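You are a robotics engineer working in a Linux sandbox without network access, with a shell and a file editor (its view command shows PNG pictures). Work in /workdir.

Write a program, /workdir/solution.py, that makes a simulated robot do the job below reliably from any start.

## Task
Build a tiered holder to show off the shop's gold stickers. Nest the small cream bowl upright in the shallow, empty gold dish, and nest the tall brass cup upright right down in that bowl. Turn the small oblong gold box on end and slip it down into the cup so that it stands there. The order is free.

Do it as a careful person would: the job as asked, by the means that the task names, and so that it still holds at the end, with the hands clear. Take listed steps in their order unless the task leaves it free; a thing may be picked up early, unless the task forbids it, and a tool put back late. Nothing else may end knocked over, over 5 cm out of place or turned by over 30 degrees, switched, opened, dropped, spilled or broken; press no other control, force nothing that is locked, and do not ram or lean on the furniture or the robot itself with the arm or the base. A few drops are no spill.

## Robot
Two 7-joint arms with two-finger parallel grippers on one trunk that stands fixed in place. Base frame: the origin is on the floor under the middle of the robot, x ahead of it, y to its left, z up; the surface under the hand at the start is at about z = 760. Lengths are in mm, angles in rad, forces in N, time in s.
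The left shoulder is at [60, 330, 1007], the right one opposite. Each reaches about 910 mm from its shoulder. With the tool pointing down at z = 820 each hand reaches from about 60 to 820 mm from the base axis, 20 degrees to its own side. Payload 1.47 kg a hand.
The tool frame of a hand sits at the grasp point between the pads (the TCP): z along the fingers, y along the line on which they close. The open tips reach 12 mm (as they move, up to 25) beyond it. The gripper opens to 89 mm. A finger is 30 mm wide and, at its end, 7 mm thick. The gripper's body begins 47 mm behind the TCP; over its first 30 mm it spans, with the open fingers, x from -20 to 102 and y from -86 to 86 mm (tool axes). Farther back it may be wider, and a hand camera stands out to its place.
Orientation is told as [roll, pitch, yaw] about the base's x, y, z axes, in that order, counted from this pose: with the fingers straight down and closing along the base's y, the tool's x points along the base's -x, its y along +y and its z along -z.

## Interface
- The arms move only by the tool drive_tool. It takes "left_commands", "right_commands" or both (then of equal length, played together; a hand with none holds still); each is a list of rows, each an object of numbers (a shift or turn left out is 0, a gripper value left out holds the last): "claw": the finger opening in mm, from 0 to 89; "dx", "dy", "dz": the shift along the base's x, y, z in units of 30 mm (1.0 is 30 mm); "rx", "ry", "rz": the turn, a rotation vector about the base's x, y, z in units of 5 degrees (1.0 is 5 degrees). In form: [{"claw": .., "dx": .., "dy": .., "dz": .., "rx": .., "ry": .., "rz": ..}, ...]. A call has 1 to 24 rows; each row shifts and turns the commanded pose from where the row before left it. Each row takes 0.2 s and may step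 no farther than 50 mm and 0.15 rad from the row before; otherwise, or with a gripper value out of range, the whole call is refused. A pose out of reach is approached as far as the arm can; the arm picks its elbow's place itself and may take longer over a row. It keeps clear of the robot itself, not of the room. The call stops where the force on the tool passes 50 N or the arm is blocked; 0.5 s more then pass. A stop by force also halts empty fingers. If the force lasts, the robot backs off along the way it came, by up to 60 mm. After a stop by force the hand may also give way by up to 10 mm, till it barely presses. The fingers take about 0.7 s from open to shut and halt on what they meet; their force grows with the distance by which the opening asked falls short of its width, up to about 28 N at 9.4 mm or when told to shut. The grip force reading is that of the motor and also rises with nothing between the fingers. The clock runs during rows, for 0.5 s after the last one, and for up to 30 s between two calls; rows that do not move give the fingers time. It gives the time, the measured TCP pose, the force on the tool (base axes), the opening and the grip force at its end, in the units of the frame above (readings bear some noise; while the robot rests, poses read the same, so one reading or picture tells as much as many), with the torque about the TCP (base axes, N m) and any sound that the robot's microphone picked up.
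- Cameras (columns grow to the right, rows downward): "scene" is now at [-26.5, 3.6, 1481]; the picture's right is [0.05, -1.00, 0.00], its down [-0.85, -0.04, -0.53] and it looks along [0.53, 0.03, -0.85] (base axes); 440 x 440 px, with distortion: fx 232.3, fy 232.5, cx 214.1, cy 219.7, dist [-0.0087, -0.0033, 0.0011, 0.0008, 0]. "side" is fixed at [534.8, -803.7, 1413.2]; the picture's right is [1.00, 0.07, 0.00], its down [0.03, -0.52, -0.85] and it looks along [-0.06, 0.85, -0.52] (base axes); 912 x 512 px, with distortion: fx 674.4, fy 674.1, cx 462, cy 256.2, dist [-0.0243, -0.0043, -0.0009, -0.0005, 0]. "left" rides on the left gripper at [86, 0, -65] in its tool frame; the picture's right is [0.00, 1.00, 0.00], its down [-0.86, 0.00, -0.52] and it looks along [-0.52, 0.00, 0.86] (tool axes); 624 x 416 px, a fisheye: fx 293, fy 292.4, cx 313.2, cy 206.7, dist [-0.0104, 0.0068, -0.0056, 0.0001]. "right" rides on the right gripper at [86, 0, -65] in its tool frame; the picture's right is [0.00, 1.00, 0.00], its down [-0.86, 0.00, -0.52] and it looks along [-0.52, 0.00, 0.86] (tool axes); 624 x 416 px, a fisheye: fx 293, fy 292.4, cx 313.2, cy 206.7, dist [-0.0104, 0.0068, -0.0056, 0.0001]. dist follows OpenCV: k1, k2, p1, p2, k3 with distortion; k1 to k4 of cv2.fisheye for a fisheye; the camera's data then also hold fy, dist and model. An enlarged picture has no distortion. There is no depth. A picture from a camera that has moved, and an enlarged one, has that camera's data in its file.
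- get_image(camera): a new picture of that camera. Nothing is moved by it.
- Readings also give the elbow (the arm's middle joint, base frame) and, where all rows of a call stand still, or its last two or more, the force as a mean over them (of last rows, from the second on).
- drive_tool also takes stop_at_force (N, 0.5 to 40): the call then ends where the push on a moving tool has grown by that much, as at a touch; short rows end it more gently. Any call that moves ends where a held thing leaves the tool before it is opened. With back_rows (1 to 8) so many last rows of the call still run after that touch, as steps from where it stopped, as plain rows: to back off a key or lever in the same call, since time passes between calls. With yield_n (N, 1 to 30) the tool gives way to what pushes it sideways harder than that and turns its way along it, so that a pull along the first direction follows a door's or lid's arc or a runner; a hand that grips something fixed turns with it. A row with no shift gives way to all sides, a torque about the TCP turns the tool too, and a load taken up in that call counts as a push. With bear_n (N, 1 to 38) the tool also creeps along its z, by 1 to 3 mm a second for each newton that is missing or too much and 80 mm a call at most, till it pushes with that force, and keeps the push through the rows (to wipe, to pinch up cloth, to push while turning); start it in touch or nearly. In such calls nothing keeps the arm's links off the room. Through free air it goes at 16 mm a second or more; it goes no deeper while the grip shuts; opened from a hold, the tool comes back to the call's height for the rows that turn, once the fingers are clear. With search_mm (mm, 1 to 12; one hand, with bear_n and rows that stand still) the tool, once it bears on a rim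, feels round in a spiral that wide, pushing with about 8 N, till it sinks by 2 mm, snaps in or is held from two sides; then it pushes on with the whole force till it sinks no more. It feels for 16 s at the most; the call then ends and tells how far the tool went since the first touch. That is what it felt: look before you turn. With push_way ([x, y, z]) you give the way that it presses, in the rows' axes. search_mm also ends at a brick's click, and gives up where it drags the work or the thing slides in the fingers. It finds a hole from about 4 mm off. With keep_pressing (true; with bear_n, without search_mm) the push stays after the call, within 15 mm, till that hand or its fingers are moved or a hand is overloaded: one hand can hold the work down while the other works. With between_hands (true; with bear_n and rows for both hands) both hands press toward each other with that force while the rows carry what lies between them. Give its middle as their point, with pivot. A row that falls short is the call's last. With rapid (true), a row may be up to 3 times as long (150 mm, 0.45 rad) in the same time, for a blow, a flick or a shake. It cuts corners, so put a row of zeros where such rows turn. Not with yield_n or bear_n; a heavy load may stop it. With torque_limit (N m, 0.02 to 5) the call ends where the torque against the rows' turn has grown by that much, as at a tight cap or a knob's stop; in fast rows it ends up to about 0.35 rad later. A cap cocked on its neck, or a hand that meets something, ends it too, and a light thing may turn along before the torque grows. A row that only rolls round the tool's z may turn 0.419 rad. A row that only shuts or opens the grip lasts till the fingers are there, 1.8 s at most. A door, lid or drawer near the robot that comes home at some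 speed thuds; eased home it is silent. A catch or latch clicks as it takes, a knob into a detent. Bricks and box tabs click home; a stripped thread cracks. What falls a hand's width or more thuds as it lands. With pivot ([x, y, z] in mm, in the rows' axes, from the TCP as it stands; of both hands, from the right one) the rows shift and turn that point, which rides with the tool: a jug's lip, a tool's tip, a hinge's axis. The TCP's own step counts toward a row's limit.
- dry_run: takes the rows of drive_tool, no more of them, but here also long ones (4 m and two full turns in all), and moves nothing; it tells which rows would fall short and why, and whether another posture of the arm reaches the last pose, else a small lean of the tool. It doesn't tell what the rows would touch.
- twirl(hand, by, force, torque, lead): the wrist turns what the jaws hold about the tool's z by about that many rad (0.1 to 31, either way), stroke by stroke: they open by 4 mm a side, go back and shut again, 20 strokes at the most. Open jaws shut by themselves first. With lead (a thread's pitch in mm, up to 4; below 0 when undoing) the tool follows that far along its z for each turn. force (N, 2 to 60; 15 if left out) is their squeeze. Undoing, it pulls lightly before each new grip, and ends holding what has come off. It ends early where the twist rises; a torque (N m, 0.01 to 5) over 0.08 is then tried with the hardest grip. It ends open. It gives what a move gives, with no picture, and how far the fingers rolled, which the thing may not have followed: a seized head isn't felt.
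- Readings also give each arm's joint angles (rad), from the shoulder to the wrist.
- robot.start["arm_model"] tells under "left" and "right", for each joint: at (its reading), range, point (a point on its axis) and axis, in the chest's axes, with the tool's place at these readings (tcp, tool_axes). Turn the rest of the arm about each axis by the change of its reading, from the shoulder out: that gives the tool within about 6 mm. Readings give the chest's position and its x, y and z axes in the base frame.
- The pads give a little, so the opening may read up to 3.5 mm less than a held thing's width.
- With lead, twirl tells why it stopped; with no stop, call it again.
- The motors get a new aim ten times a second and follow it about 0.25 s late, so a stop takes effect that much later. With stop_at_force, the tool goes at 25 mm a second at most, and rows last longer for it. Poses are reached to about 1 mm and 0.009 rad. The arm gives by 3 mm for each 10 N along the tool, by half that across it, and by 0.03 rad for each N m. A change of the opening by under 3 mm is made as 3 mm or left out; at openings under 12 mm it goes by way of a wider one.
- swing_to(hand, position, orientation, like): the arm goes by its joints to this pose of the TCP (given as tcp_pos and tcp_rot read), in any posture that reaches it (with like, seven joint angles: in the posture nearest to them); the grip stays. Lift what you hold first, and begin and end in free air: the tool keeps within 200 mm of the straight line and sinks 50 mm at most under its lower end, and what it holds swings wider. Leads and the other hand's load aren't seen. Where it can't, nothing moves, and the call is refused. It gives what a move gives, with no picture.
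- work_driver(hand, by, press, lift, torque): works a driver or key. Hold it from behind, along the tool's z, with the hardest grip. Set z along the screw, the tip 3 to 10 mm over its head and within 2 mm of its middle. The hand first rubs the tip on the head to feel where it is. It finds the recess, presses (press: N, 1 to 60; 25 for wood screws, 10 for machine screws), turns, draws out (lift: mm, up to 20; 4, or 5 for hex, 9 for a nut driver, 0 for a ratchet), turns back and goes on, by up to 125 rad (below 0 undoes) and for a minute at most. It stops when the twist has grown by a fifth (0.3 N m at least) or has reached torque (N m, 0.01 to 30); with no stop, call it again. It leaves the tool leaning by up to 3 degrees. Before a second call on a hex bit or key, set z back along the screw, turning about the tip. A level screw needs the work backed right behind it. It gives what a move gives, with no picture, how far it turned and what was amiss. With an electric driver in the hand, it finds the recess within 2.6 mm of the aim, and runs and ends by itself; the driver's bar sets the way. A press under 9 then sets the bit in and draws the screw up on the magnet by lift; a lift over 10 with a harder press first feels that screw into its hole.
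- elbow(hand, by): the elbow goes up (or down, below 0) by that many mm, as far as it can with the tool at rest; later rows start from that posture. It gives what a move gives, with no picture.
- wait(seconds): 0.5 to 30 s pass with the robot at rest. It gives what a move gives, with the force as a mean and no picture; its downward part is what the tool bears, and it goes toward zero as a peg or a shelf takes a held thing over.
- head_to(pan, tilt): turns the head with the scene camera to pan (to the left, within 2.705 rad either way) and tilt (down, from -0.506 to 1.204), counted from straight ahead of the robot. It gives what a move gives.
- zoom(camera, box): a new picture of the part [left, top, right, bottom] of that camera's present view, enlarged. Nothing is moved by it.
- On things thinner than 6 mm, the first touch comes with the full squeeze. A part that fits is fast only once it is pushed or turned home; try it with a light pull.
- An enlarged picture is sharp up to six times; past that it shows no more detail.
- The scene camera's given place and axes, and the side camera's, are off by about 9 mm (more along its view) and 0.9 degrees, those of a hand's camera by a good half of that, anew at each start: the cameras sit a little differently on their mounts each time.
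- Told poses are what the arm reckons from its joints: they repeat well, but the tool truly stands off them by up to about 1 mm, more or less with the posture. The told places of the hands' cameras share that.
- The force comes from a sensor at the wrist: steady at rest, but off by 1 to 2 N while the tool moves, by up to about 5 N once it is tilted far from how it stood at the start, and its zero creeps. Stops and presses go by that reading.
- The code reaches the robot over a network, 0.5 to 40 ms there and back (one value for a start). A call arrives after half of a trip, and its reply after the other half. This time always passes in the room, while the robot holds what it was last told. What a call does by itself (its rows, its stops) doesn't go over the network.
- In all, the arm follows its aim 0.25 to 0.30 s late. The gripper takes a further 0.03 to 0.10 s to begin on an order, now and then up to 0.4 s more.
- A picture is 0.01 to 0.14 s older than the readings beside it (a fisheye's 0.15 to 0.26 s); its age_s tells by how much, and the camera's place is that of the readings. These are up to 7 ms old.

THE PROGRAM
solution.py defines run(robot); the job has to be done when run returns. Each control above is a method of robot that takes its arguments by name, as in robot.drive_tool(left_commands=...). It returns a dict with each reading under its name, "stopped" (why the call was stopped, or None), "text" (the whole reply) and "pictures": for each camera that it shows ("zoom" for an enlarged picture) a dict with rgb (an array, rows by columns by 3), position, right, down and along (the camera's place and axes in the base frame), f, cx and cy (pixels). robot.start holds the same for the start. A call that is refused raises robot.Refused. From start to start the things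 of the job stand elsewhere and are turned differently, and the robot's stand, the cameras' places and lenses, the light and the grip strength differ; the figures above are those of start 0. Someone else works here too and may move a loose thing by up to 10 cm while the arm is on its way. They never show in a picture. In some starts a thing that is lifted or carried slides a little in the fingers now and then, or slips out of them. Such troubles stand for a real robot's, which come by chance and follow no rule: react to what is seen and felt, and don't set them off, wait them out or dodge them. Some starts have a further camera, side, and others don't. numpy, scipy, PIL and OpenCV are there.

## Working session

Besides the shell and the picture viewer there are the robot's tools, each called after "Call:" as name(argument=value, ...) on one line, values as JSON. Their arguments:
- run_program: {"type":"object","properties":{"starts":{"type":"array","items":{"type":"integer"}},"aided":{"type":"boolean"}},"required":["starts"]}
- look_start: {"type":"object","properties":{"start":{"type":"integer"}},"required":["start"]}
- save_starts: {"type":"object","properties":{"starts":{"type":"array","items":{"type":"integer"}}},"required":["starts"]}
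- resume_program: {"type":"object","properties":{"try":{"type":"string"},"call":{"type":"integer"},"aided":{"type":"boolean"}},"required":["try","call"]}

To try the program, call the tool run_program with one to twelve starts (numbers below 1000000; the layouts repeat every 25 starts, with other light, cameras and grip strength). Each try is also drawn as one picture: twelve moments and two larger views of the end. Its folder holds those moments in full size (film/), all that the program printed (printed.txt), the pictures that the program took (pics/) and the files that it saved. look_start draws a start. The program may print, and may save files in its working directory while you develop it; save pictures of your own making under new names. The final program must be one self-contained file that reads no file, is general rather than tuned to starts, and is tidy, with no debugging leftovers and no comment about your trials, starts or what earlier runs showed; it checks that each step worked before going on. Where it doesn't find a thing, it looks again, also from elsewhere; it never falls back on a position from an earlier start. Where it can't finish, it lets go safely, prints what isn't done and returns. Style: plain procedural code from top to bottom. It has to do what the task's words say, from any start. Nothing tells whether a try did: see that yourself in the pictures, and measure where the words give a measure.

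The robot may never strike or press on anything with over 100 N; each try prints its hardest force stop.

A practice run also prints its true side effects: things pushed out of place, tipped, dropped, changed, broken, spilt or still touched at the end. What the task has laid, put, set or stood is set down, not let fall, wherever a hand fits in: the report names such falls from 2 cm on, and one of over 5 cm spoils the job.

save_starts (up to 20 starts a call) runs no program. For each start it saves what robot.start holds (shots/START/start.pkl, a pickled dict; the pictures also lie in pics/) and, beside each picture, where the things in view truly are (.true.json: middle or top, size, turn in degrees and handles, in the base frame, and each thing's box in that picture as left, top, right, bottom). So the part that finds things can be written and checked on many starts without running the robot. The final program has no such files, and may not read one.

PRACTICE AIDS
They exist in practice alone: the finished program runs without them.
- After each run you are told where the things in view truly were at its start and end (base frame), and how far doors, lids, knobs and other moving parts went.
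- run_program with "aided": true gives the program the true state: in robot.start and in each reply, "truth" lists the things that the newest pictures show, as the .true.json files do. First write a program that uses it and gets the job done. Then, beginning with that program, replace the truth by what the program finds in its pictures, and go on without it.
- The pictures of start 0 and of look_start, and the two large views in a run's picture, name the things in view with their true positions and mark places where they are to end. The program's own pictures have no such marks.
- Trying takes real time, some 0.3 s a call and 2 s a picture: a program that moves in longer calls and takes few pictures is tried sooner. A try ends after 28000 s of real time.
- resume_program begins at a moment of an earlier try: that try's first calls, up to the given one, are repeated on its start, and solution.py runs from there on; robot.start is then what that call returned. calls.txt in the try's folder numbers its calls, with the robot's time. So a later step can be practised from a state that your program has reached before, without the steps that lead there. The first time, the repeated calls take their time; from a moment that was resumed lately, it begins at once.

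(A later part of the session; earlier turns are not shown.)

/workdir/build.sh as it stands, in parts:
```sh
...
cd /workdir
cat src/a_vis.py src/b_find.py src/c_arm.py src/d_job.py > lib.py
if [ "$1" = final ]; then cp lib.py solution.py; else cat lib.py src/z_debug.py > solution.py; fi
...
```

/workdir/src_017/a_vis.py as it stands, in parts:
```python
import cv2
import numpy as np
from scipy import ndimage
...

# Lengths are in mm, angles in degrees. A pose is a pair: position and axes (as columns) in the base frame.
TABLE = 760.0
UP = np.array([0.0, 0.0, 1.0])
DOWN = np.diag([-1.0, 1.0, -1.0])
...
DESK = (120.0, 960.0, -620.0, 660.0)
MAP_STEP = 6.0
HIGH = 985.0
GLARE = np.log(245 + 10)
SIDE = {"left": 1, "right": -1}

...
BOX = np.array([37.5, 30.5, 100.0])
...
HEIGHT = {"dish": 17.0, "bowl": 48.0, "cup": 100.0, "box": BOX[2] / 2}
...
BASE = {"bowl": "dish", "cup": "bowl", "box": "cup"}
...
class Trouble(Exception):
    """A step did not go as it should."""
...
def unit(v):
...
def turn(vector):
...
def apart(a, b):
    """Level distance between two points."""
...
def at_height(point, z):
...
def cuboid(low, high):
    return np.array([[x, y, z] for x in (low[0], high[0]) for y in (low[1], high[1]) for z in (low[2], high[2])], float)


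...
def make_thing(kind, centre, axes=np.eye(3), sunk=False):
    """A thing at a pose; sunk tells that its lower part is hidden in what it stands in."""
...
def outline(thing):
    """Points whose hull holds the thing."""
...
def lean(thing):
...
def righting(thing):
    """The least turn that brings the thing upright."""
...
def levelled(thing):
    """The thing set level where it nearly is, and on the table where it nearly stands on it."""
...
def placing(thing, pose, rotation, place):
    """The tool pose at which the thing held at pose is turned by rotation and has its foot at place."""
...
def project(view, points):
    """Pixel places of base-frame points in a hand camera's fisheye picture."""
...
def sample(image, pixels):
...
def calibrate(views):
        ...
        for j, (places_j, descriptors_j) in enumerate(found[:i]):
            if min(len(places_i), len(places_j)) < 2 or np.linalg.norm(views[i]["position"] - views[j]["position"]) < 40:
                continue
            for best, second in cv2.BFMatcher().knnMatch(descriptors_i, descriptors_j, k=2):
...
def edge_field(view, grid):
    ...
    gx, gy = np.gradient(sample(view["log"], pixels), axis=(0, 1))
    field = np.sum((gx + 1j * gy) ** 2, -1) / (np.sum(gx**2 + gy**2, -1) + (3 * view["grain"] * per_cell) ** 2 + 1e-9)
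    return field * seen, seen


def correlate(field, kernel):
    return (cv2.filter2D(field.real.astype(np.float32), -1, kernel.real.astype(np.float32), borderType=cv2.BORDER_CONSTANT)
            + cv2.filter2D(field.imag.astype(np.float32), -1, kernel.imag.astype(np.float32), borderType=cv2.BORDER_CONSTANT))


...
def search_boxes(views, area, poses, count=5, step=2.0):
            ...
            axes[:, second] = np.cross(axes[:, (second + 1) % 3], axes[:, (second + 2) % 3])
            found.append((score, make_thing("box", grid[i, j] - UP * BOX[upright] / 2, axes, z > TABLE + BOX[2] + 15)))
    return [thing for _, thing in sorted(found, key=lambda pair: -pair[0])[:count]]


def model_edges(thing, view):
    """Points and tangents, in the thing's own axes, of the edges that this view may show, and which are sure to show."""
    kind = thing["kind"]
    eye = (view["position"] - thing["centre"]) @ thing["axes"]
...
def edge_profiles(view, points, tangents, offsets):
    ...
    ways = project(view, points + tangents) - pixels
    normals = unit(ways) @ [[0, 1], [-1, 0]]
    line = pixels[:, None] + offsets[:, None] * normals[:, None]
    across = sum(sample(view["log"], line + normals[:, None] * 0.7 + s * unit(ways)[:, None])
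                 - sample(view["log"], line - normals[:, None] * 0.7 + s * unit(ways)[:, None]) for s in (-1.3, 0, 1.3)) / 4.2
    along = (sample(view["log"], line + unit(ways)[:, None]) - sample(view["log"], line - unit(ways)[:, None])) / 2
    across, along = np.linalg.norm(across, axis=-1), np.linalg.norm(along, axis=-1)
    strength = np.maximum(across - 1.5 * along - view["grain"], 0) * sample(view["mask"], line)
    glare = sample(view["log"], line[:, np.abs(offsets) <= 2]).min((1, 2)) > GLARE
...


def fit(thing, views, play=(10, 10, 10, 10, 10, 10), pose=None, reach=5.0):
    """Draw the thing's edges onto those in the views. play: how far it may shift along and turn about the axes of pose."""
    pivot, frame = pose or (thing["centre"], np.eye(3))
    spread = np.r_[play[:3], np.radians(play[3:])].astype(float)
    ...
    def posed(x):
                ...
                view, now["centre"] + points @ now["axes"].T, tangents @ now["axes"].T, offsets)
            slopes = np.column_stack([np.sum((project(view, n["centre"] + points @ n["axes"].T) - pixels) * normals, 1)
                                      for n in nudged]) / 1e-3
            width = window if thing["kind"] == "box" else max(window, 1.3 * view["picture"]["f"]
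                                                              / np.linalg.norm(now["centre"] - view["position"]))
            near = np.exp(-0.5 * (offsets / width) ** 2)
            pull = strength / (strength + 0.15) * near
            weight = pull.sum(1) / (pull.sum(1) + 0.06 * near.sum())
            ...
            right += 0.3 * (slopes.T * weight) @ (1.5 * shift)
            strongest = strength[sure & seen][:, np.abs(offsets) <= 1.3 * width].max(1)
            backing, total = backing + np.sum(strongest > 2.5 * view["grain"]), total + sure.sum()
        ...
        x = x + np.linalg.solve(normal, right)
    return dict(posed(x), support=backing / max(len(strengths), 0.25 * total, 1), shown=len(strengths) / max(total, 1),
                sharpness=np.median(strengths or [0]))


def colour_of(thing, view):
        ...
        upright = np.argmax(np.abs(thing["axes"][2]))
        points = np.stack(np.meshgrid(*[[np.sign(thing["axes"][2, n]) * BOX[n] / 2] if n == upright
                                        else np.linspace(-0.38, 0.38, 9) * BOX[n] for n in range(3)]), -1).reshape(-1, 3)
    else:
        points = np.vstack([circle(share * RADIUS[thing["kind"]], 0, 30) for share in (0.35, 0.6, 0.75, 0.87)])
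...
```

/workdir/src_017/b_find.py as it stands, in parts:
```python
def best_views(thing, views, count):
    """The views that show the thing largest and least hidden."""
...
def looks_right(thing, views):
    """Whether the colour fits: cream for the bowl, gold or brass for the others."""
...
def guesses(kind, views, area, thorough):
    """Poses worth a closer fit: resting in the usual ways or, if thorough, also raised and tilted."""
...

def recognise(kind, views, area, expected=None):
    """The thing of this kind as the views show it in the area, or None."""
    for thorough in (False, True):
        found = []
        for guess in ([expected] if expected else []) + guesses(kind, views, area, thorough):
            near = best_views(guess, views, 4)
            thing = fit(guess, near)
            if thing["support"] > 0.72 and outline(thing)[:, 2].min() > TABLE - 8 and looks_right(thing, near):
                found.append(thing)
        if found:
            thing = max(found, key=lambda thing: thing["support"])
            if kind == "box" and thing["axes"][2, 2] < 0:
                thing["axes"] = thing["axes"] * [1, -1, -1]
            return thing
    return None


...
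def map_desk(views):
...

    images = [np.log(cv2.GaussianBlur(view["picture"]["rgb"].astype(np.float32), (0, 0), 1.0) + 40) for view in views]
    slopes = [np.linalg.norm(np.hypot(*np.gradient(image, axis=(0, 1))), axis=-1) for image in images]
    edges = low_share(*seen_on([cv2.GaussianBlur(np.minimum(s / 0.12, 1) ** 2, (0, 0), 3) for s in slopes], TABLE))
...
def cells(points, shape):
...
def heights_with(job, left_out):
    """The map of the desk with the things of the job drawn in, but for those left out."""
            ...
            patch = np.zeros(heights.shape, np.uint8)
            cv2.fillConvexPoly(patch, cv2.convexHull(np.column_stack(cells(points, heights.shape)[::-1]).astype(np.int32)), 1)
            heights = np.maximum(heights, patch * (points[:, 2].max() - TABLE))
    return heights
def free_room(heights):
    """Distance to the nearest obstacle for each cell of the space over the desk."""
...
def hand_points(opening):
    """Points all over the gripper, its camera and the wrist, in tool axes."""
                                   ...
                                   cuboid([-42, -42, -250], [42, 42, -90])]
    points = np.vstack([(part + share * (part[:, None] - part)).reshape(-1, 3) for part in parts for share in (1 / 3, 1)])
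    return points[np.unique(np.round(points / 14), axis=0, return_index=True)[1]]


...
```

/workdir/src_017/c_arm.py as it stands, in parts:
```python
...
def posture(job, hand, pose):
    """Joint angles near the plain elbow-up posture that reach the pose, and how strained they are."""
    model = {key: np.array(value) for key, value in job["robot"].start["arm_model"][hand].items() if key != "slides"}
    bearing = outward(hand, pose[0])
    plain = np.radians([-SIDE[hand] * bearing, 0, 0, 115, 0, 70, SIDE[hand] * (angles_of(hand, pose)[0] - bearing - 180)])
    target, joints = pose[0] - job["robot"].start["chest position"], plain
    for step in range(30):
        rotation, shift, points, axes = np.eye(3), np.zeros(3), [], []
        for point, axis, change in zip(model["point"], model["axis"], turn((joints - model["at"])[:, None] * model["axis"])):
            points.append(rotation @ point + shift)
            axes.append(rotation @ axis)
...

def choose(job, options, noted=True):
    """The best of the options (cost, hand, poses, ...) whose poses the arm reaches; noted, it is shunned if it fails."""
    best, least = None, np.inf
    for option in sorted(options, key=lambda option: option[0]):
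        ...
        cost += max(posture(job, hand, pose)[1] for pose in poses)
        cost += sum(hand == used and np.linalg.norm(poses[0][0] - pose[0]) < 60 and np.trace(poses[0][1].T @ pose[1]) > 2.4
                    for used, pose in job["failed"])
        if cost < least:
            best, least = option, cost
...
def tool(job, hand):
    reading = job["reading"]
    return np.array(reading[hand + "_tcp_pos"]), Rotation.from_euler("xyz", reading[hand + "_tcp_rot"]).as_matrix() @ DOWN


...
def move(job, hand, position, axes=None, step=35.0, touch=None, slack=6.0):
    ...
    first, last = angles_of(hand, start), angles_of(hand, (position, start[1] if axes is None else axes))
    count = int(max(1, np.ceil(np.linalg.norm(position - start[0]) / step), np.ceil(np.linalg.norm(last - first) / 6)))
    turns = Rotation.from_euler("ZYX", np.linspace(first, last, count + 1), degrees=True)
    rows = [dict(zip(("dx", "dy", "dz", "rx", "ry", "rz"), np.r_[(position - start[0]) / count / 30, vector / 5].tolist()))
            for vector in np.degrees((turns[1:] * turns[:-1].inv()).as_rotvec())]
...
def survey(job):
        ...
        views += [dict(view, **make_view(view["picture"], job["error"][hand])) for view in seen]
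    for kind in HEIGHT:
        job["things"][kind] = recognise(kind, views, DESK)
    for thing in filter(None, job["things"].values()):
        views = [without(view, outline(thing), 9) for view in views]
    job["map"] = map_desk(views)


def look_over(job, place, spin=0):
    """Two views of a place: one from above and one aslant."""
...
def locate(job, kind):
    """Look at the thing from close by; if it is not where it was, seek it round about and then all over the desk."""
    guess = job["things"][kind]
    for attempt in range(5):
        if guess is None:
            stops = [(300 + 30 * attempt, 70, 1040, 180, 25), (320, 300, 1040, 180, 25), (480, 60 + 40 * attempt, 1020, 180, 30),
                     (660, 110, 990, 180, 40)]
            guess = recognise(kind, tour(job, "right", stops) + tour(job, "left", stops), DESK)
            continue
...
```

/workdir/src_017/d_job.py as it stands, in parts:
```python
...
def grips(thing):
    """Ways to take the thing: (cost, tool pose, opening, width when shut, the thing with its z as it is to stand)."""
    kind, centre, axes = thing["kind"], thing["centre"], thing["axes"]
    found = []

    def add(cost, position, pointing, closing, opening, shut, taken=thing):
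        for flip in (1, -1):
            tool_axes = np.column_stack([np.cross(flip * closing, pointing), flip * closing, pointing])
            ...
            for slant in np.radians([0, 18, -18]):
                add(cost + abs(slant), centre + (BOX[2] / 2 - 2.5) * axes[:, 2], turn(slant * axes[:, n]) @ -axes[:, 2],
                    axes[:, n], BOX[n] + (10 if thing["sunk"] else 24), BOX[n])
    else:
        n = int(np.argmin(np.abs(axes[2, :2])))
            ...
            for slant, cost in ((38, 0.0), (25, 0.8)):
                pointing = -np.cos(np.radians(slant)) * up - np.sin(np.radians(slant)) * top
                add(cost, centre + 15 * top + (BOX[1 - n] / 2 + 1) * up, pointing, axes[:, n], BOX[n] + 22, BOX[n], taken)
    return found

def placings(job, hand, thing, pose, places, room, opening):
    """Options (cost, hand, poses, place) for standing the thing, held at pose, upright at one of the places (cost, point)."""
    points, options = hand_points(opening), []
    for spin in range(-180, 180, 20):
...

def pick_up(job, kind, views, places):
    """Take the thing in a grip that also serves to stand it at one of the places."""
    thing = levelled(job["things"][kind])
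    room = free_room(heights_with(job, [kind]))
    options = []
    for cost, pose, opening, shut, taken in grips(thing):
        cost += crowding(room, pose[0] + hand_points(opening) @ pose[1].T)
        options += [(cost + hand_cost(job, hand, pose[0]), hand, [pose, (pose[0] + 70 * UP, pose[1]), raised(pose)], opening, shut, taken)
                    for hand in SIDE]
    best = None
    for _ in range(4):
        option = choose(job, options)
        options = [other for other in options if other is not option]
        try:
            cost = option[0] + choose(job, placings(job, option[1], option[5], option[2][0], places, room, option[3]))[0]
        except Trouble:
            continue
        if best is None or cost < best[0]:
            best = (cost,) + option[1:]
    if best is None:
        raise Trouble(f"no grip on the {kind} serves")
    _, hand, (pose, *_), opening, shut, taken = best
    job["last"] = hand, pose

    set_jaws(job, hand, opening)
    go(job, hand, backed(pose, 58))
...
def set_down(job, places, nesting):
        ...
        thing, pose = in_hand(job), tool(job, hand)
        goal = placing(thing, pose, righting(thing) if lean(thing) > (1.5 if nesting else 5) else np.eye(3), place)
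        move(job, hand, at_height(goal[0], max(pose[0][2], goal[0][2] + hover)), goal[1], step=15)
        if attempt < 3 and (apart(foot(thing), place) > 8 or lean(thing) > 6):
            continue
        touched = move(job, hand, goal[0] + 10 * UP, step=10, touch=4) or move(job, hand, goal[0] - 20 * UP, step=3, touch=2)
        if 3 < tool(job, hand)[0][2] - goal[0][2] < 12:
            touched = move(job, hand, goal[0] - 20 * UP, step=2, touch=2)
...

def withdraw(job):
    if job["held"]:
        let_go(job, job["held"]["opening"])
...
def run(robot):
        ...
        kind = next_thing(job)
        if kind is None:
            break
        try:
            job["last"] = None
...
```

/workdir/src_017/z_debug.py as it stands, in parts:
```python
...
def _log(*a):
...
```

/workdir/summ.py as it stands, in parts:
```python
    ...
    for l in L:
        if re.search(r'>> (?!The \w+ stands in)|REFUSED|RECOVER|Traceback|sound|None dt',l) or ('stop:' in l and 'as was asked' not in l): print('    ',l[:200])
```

```bash
cd /workdir && cat > edit1.py <<'EOF'
def sub(path, pairs):
    s = open(path).read()
    for a, b in pairs:
        assert s.count(a) == 1, (path, s.count(a), a)
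        s = s.replace(a, b)
    open(path, 'w').write(s)

sub('src/a_vis.py', [
('import cv2\nimport numpy', '''"""Build a tiered holder: the cream bowl in the gold dish, the brass cup in the bowl, the gold box on end in the cup.

The hand cameras first look over the desk, to find the four things by their edges and to map what else stands there.
The stack is then built from the bottom up. Each thing is measured again from close by, taken, lowered into its base
until it touches, and looked at once more. The box is stood on the desk in between, so that it can be held by its top.
"""
import cv2
import numpy'''),
('''HIGH = 985.0
''', '''HIGH = 985.0
PATIENCE = 2400.0
'''),
('# Lengths are in mm, angles in degrees. A pose', '# Lengths are in mm, angles in degrees, times in s. A pose'),
('''    return np.array([[x, y, z] for x in (low[0], high[0]) for y in (low[1], high[1]) for z in (low[2], high[2])], float)
''', '''    xs, ys, zs = zip(low, high)
    return np.array([[x, y, z] for x in xs for y in ys for z in zs], float)
'''),
('''            if min(len(places_i), len(places_j)) < 2 or np.linalg.norm(views[i]["position"] - views[j]["position"]) < 40:
''', '''            baseline = np.linalg.norm(views[i]["position"] - views[j]["position"])
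            if min(len(places_i), len(places_j)) < 2 or baseline < 40:
'''),
('''    field = np.sum((gx + 1j * gy) ** 2, -1) / (np.sum(gx**2 + gy**2, -1) + (3 * view["grain"] * per_cell) ** 2 + 1e-9)
    return field * seen, seen
''', '''    noise = (3 * view["grain"] * per_cell) ** 2 + 1e-9
    return seen * np.sum((gx + 1j * gy) ** 2, -1) / (np.sum(gx**2 + gy**2, -1) + noise), seen
'''),
('''    return (cv2.filter2D(field.real.astype(np.float32), -1, kernel.real.astype(np.float32), borderType=cv2.BORDER_CONSTANT)
            + cv2.filter2D(field.imag.astype(np.float32), -1, kernel.imag.astype(np.float32), borderType=cv2.BORDER_CONSTANT))
''', '''    return sum(cv2.filter2D(part(field).astype(np.float32), -1, part(kernel).astype(np.float32),
                            borderType=cv2.BORDER_CONSTANT) for part in (np.real, np.imag))
'''),
('''            found.append((score, make_thing("box", grid[i, j] - UP * BOX[upright] / 2, axes, z > TABLE + BOX[2] + 15)))
''', '''            centre = grid[i, j] - UP * BOX[upright] / 2
            found.append((score, make_thing("box", centre, axes, sunk=z > TABLE + BOX[2] + 15)))
'''),
('''    """Points and tangents, in the thing's own axes, of the edges that this view may show, and which are sure to show."""
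''', '''    """Points and tangents, in the thing's axes, of the edges that the view may show, and which are sure to show."""
'''),
('''    normals = unit(ways) @ [[0, 1], [-1, 0]]
    line = pixels[:, None] + offsets[:, None] * normals[:, None]
    across = sum(sample(view["log"], line + normals[:, None] * 0.7 + s * unit(ways)[:, None])
                 - sample(view["log"], line - normals[:, None] * 0.7 + s * unit(ways)[:, None]) for s in (-1.3, 0, 1.3)) / 4.2
    along = (sample(view["log"], line + unit(ways)[:, None]) - sample(view["log"], line - unit(ways)[:, None])) / 2
''', '''    normals = unit(ways) @ [[0, 1], [-1, 0]]
    aside, ahead = normals[:, None], unit(ways)[:, None]
    line = pixels[:, None] + offsets[:, None] * aside
    across = sum(sample(view["log"], line + 0.7 * aside + shift * ahead)
                 - sample(view["log"], line - 0.7 * aside + shift * ahead) for shift in (-1.3, 0, 1.3)) / 4.2
    along = (sample(view["log"], line + ahead) - sample(view["log"], line - ahead)) / 2
'''),
('''    """Draw the thing's edges onto those in the views. play: how far it may shift along and turn about the axes of pose."""
''', '''    """Draw the thing's edges onto those in the views; play is how far it may shift along and turn about pose's axes.

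    The result tells the share of its edges that is in view (shown), the share of those that the pictures bear out
    (support) and their contrast (sharpness).
    """
'''),
('''            slopes = np.column_stack([np.sum((project(view, n["centre"] + points @ n["axes"].T) - pixels) * normals, 1)
                                      for n in nudged]) / 1e-3
            width = window if thing["kind"] == "box" else max(window, 1.3 * view["picture"]["f"]
                                                              / np.linalg.norm(now["centre"] - view["position"]))
            near = np.exp(-0.5 * (offsets / width) ** 2)
''', '''            shifts = [project(view, other["centre"] + points @ other["axes"].T) - pixels for other in nudged]
            slopes = np.sum(shifts * normals, -1).T / 1e-3
            rim_width = 1.3 * view["picture"]["f"] / np.linalg.norm(now["centre"] - view["position"])
            band = window if thing["kind"] == "box" else max(window, rim_width)
            near = np.exp(-0.5 * (offsets / band) ** 2)
'''),
('[:, np.abs(offsets) <= 1.3 * width]', '[:, np.abs(offsets) <= 1.3 * band]'),
('''    return dict(posed(x), support=backing / max(len(strengths), 0.25 * total, 1), shown=len(strengths) / max(total, 1),
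                sharpness=np.median(strengths or [0]))
''', '''    return dict(posed(x), support=backing / max(len(strengths), 0.25 * total, 1),
                shown=len(strengths) / max(total, 1), sharpness=np.median(strengths or [0]))
'''),
('''        points = np.stack(np.meshgrid(*[[np.sign(thing["axes"][2, n]) * BOX[n] / 2] if n == upright
                                        else np.linspace(-0.38, 0.38, 9) * BOX[n] for n in range(3)]), -1).reshape(-1, 3)
''', '''        spans = [np.linspace(-0.38, 0.38, 9) * size for size in BOX]
        spans[upright] = [np.sign(thing["axes"][2, upright]) * BOX[upright] / 2]
        points = np.stack(np.meshgrid(*spans), -1).reshape(-1, 3)
'''),
])

sub('src/b_find.py', [
('''def recognise(kind, views, area, expected=None):
    """The thing of this kind as the views show it in the area, or None."""
    for thorough in (False, True):
        found = []
        for guess in ([expected] if expected else []) + guesses(kind, views, area, thorough):
            near = best_views(guess, views, 4)
            thing = fit(guess, near)
            if thing["support"] > 0.72 and outline(thing)[:, 2].min() > TABLE - 8 and looks_right(thing, near):
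                found.append(thing)
        if found:
            thing = max(found, key=lambda thing: thing["support"])
            if kind == "box" and thing["axes"][2, 2] < 0:
                thing["axes"] = thing["axes"] * [1, -1, -1]
            return thing
    return None
''', '''def merit(thing):
    return thing["support"] + 0.3 * (thing["shown"] + min(thing["sharpness"], 0.5))


def recognise(kind, views, area, expected=None):
    """The thing of this kind as the views show it in the area, or None."""
    found = []
    for thorough in (False, True):
        for guess in ([expected] if expected else []) + guesses(kind, views, area, thorough):
            near = best_views(guess, views, 3)
            thing = fit(guess, near)
            if thing["support"] > 0.72 and outline(thing)[:, 2].min() > TABLE - 8 and looks_right(thing, near):
                found.append(thing)
        best = max(found, key=merit, default=None)
        if best and merit(best) > 1.2:
            break
    if best and kind == "box" and best["axes"][2, 2] < 0:
        best["axes"] = best["axes"] * [1, -1, -1]
    return best
'''),
('''    images = [np.log(cv2.GaussianBlur(view["picture"]["rgb"].astype(np.float32), (0, 0), 1.0) + 40) for view in views]
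''', '''    images = [np.log(cv2.GaussianBlur(np.float32(view["picture"]["rgb"]), (0, 0), 1.0) + 40) for view in views]
'''),
('''            cv2.fillConvexPoly(patch, cv2.convexHull(np.column_stack(cells(points, heights.shape)[::-1]).astype(np.int32)), 1)
''', '''            corners = np.column_stack(cells(points, heights.shape)[::-1]).astype(np.int32)
            cv2.fillConvexPoly(patch, cv2.convexHull(corners), 1)
'''),
('''    points = np.vstack([(part + share * (part[:, None] - part)).reshape(-1, 3) for part in parts for share in (1 / 3, 1)])
''', '''    points = np.vstack([(part + share * (part[:, None] - part)).reshape(-1, 3)
                        for part in parts for share in (1 / 3, 1)])
'''),
])

sub('src/c_arm.py', [
('''    model = {key: np.array(value) for key, value in job["robot"].start["arm_model"][hand].items() if key != "slides"}
    bearing = outward(hand, pose[0])
    plain = np.radians([-SIDE[hand] * bearing, 0, 0, 115, 0, 70, SIDE[hand] * (angles_of(hand, pose)[0] - bearing - 180)])
    target, joints = pose[0] - job["robot"].start["chest position"], plain
''', '''    start = job["robot"].start
    model = {key: np.array(value) for key, value in start["arm_model"][hand].items() if key != "slides"}
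    bearing = outward(hand, pose[0])
    twist = angles_of(hand, pose)[0] - bearing - 180
    plain = np.radians([-SIDE[hand] * bearing, 0, 0, 115, 0, 70, SIDE[hand] * twist])
    target, joints = pose[0] - start["chest position"], plain
'''),
('''        for point, axis, change in zip(model["point"], model["axis"], turn((joints - model["at"])[:, None] * model["axis"])):
''', '''        changes = turn((joints - model["at"])[:, None] * model["axis"])
        for point, axis, change in zip(model["point"], model["axis"], changes):
'''),
('''    """The best of the options (cost, hand, poses, ...) whose poses the arm reaches; noted, it is shunned if it fails."""
''', '''    """The best of the options (cost, hand, poses, ...) that the arm reaches; if noted, it is shunned once it fails."""
'''),
('''        cost += sum(hand == used and np.linalg.norm(poses[0][0] - pose[0]) < 60 and np.trace(poses[0][1].T @ pose[1]) > 2.4
                    for used, pose in job["failed"])
''', '''        cost += sum(hand == used and alike(poses[0], pose) for used, pose in job["failed"])
'''),
('''def choose(job, options, noted=True):''', '''def alike(pose, other):
    return np.linalg.norm(pose[0] - other[0]) < 60 and np.trace(pose[1].T @ other[1]) > 2.4


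def choose(job, options, noted=True):'''),
('''    reading = job["reading"]
    return np.array(reading[hand + "_tcp_pos"]), Rotation.from_euler("xyz", reading[hand + "_tcp_rot"]).as_matrix() @ DOWN
''', '''    position, orientation = job["reading"][hand + "_tcp_pos"], job["reading"][hand + "_tcp_rot"]
    return np.array(position), Rotation.from_euler("xyz", orientation).as_matrix() @ DOWN
'''),
('''    count = int(max(1, np.ceil(np.linalg.norm(position - start[0]) / step), np.ceil(np.linalg.norm(last - first) / 6)))
''', '''    shift = position - start[0]
    count = int(max(1, np.ceil(np.linalg.norm(shift) / step), np.ceil(np.linalg.norm(last - first) / 6)))
'''),
('np.r_[(position - start[0]) / count / 30, vector / 5]', 'np.r_[shift / count / 30, vector / 5]'),
('''    for kind in HEIGHT:
        job["things"][kind] = recognise(kind, views, DESK)
    for thing''', '''    for kind in HEIGHT:
        job["things"][kind] = recognise(kind, views, DESK)
        if job["things"][kind] is None:
            try:
                locate(job, kind)
            except Trouble as trouble:
                print("While looking over the desk:", trouble)
    for thing'''),
('''            stops = [(300 + 30 * attempt, 70, 1040, 180, 25), (320, 300, 1040, 180, 25), (480, 60 + 40 * attempt, 1020, 180, 30),
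                     (660, 110, 990, 180, 40)]
''', '''            stops = [(300 + 30 * attempt, 70, 1040, 180, 25), (320, 300, 1040, 180, 25),
                     (480, 60 + 40 * attempt, 1020, 180, 30), (660, 110, 990, 180, 40)]
'''),
('''    """Look at the thing from close by; if it is not where it was, seek it round about and then all over the desk."""
''', '''    """Look at the thing from close by; if it is not where it was, seek it round about, then all over the desk."""
'''),
])

sub('src/d_job.py', [
('''    """Ways to take the thing: (cost, tool pose, opening, width when shut, the thing with its z as it is to stand)."""
''', '''    """Ways to take the thing: (cost, tool pose, opening, width when shut, the thing with its z as it is to stand).

    Bowl and cup are pinched by the rim. A standing box is held by its top; a lying one aslant, so that it can be
    stood on end.
    """
'''),
('''                add(cost + abs(slant), centre + (BOX[2] / 2 - 2.5) * axes[:, 2], turn(slant * axes[:, n]) @ -axes[:, 2],
                    axes[:, n], BOX[n] + (10 if thing["sunk"] else 24), BOX[n])
''', '''                position, pointing = centre + (BOX[2] / 2 - 2.5) * axes[:, 2], turn(slant * axes[:, n]) @ -axes[:, 2]
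                add(cost + abs(slant), position, pointing, axes[:, n], BOX[n] + (10 if thing["sunk"] else 24), BOX[n])
'''),
('''                pointing = -np.cos(np.radians(slant)) * up - np.sin(np.radians(slant)) * top
                add(cost, centre + 15 * top + (BOX[1 - n] / 2 + 1) * up, pointing, axes[:, n], BOX[n] + 22, BOX[n], taken)
''', '''                position = centre + 15 * top + (BOX[1 - n] / 2 + 1) * up
                pointing = -np.cos(np.radians(slant)) * up - np.sin(np.radians(slant)) * top
                add(cost, position, pointing, axes[:, n], BOX[n] + 22, BOX[n], taken)
'''),
('''    """Options (cost, hand, poses, place) for standing the thing, held at pose, upright at one of the places (cost, point)."""
''', '''    """Options (cost, hand, poses, place) for standing the thing, held at pose, at one of the places (cost, point)."""
'''),
('''def pick_up(job, kind, views, places):
    """Take the thing in a grip that also serves to stand it at one of the places."""
    thing = levelled(job["things"][kind])
    room = free_room(heights_with(job, [kind]))
    options = []
    for cost, pose, opening, shut, taken in grips(thing):
        cost += crowding(room, pose[0] + hand_points(opening) @ pose[1].T)
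        options += [(cost + hand_cost(job, hand, pose[0]), hand, [pose, (pose[0] + 70 * UP, pose[1]), raised(pose)], opening, shut, taken)
                    for hand in SIDE]
    best = None
    for _ in range(4):
        option = choose(job, options)
        options = [other for other in options if other is not option]
        try:
            cost = option[0] + choose(job, placings(job, option[1], option[5], option[2][0], places, room, option[3]))[0]
        except Trouble:
            continue
        if best is None or cost < best[0]:
            best = (cost,) + option[1:]
    if best is None:
        raise Trouble(f"no grip on the {kind} serves")
    _, hand, (pose, *_), opening, shut, taken = best
    job["last"] = hand, pose

    set_jaws''', '''def plan_grip(job, kind, places):
    """The hand and the grip that are best both for taking the thing and for standing it at one of the places."""
    room = free_room(heights_with(job, [kind]))
    options = []
    for cost, pose, opening, shut, taken in grips(levelled(job["things"][kind])):
        cost += crowding(room, pose[0] + hand_points(opening) @ pose[1].T)
        poses = [pose, (pose[0] + 70 * UP, pose[1]), raised(pose)]
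        options += [(cost + hand_cost(job, hand, pose[0]), hand, poses, opening, shut, taken) for hand in SIDE]
    best, least = None, np.inf
    for _ in range(4):
        option = choose(job, options)
        options = [other for other in options if other is not option]
        cost, hand, poses, opening, shut, taken = option
        try:
            cost += choose(job, placings(job, hand, taken, poses[0], places, room, opening))[0]
        except Trouble:
            continue
        if cost < least:
            best, least = (hand, poses[0], opening, shut, taken), cost
    if best is None:
        raise Trouble(f"no grip on the {kind} serves")
    job["last"] = best[:2]
    return best


def pick_up(job, kind, views, places):
    """Come close, see that the thing is still there, close the fingers on it and feel that they have it."""
    hand, pose, opening, shut, taken = plan_grip(job, kind, places)
    set_jaws'''),
('''        goal = placing(thing, pose, righting(thing) if lean(thing) > (1.5 if nesting else 5) else np.eye(3), place)
''', '''        rotation = righting(thing) if lean(thing) > (1.5 if nesting else 5) else np.eye(3)
        goal = placing(thing, pose, rotation, place)
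'''),
('''        touched = move(job, hand, goal[0] + 10 * UP, step=10, touch=4) or move(job, hand, goal[0] - 20 * UP, step=3, touch=2)
''', '''        touched = (move(job, hand, goal[0] + 10 * UP, step=10, touch=4)
                   or move(job, hand, goal[0] - 20 * UP, step=3, touch=2))
'''),
('''        if kind is None:
            break
        try:''', '''        if kind is None or job["reading"]["t"] > PATIENCE:
            break
        try:'''),
('''def withdraw(job):
''', '''def withdraw(job):
'''),
])
EOF
python edit1.py && ./build.sh && awk 'length>120{print FILENAME":"FNR": "length": "$0}' src/[a-d]*.py
cat > t29.py <<'EOF'
from t27 import *
import time
N={'dish':'coin dish','bowl':'small bowl','cup':'brass cup','box':'gold sticker box'}
MID={'dish':8,'bowl':23.7,'cup':50,'box':0}
def one(d):
    out,T=survey_views(d); res={}
    for kind in N:
        t0=time.process_time(); t=recognise(kind,out,DESK)
        res[kind]=None if t is None else (np.linalg.norm(t['centre']-t['axes'][:,2]*MID[kind]-T[N[kind]]['centre']),merit(t),t['support'],abs(lean(t)-90*(kind=='box')),time.process_time()-t0)
    return d,res
if __name__=='__main__':
    ds=sorted(glob.glob('runs/01[1267]_start*'))
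    with Pool(2) as p: R=p.map(one,ds)
    np.set_printoptions(precision=2,suppress=True)
    for kind in N:
        A=np.array([r[kind] for d,r in R if r[kind]]); print(kind,len(A),'min',A.min(0),'max',A.max(0))
EOF
timeout 560 python t29.py
```

```text
1136 lib.py
dish 48 min [0.24 1.29 0.89 0.26 0.96] max [2.46 1.44 1.   3.07 1.47]
bowl 48 min [0.96 1.36 0.93 1.06 0.99] max [3.37 1.45 1.   3.81 1.49]
cup 48 min [0.41 1.26 0.88 0.26 1.81] max [3.65 1.45 1.   3.48 2.7 ]
box 48 min [1.02 1.32 0.87 0.04 6.16] max [9.44 1.45 1.   5.78 9.15]
```

```bash
cd /workdir && cat > src/y_fault.py <<'EOF'


# ======== practice-only fault injection
_F={'dropped':set(),'hidden':False}
_carry0=carry
def carry(job,goal):
    kind=job['held']['thing']['kind']; hand=job['held']['hand']
    if kind in ('bowl','cup') and kind not in _F['dropped']:
        _F['dropped'].add(kind)
        rng=np.random.default_rng(int(abs(job['robot'].start['left_tcp_pos'][0]*10))+len(kind))
        f=rng.uniform(0.2,0.85); s=tool(job,hand)[0]
        move(job,hand,at_height(s,goal[0][2]),step=15)
        move(job,hand,at_height(s+f*(goal[0]-s),goal[0][2]),step=25)
        _log('FAULT drop',kind,f,'gap to base',apart(in_hand(job)['centre'],job['things'][BASE[kind]]['centre']))
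        set_jaws(job,hand,20); job['robot'].wait(seconds=1.0); set_jaws(job,hand,0)
        raise Trouble('fault: slipped out')
    return _carry0(job,goal)
_rec0=recognise
def recognise(kind,views,area,expected=None):
    if len(views)>=13 and kind in ('box',): return None
    return _rec0(kind,views,area,expected)
EOF
cat > build.sh <<'EOF'
#!/bin/bash
cd /workdir
cat src/a_vis.py src/b_find.py src/c_arm.py src/d_job.py > lib.py
case "$1" in
final) cp lib.py solution.py;;
fault) cat lib.py src/y_fault.py src/z_debug.py > solution.py;;
*) cat lib.py src/z_debug.py > solution.py;;
esac
python -c "import lib" && wc -l lib.py
EOF
./build.sh fault; sed -i 's/>> (?!The/FAULT|>> (?!The/' summ.py
```

```text
1136 lib.py
```

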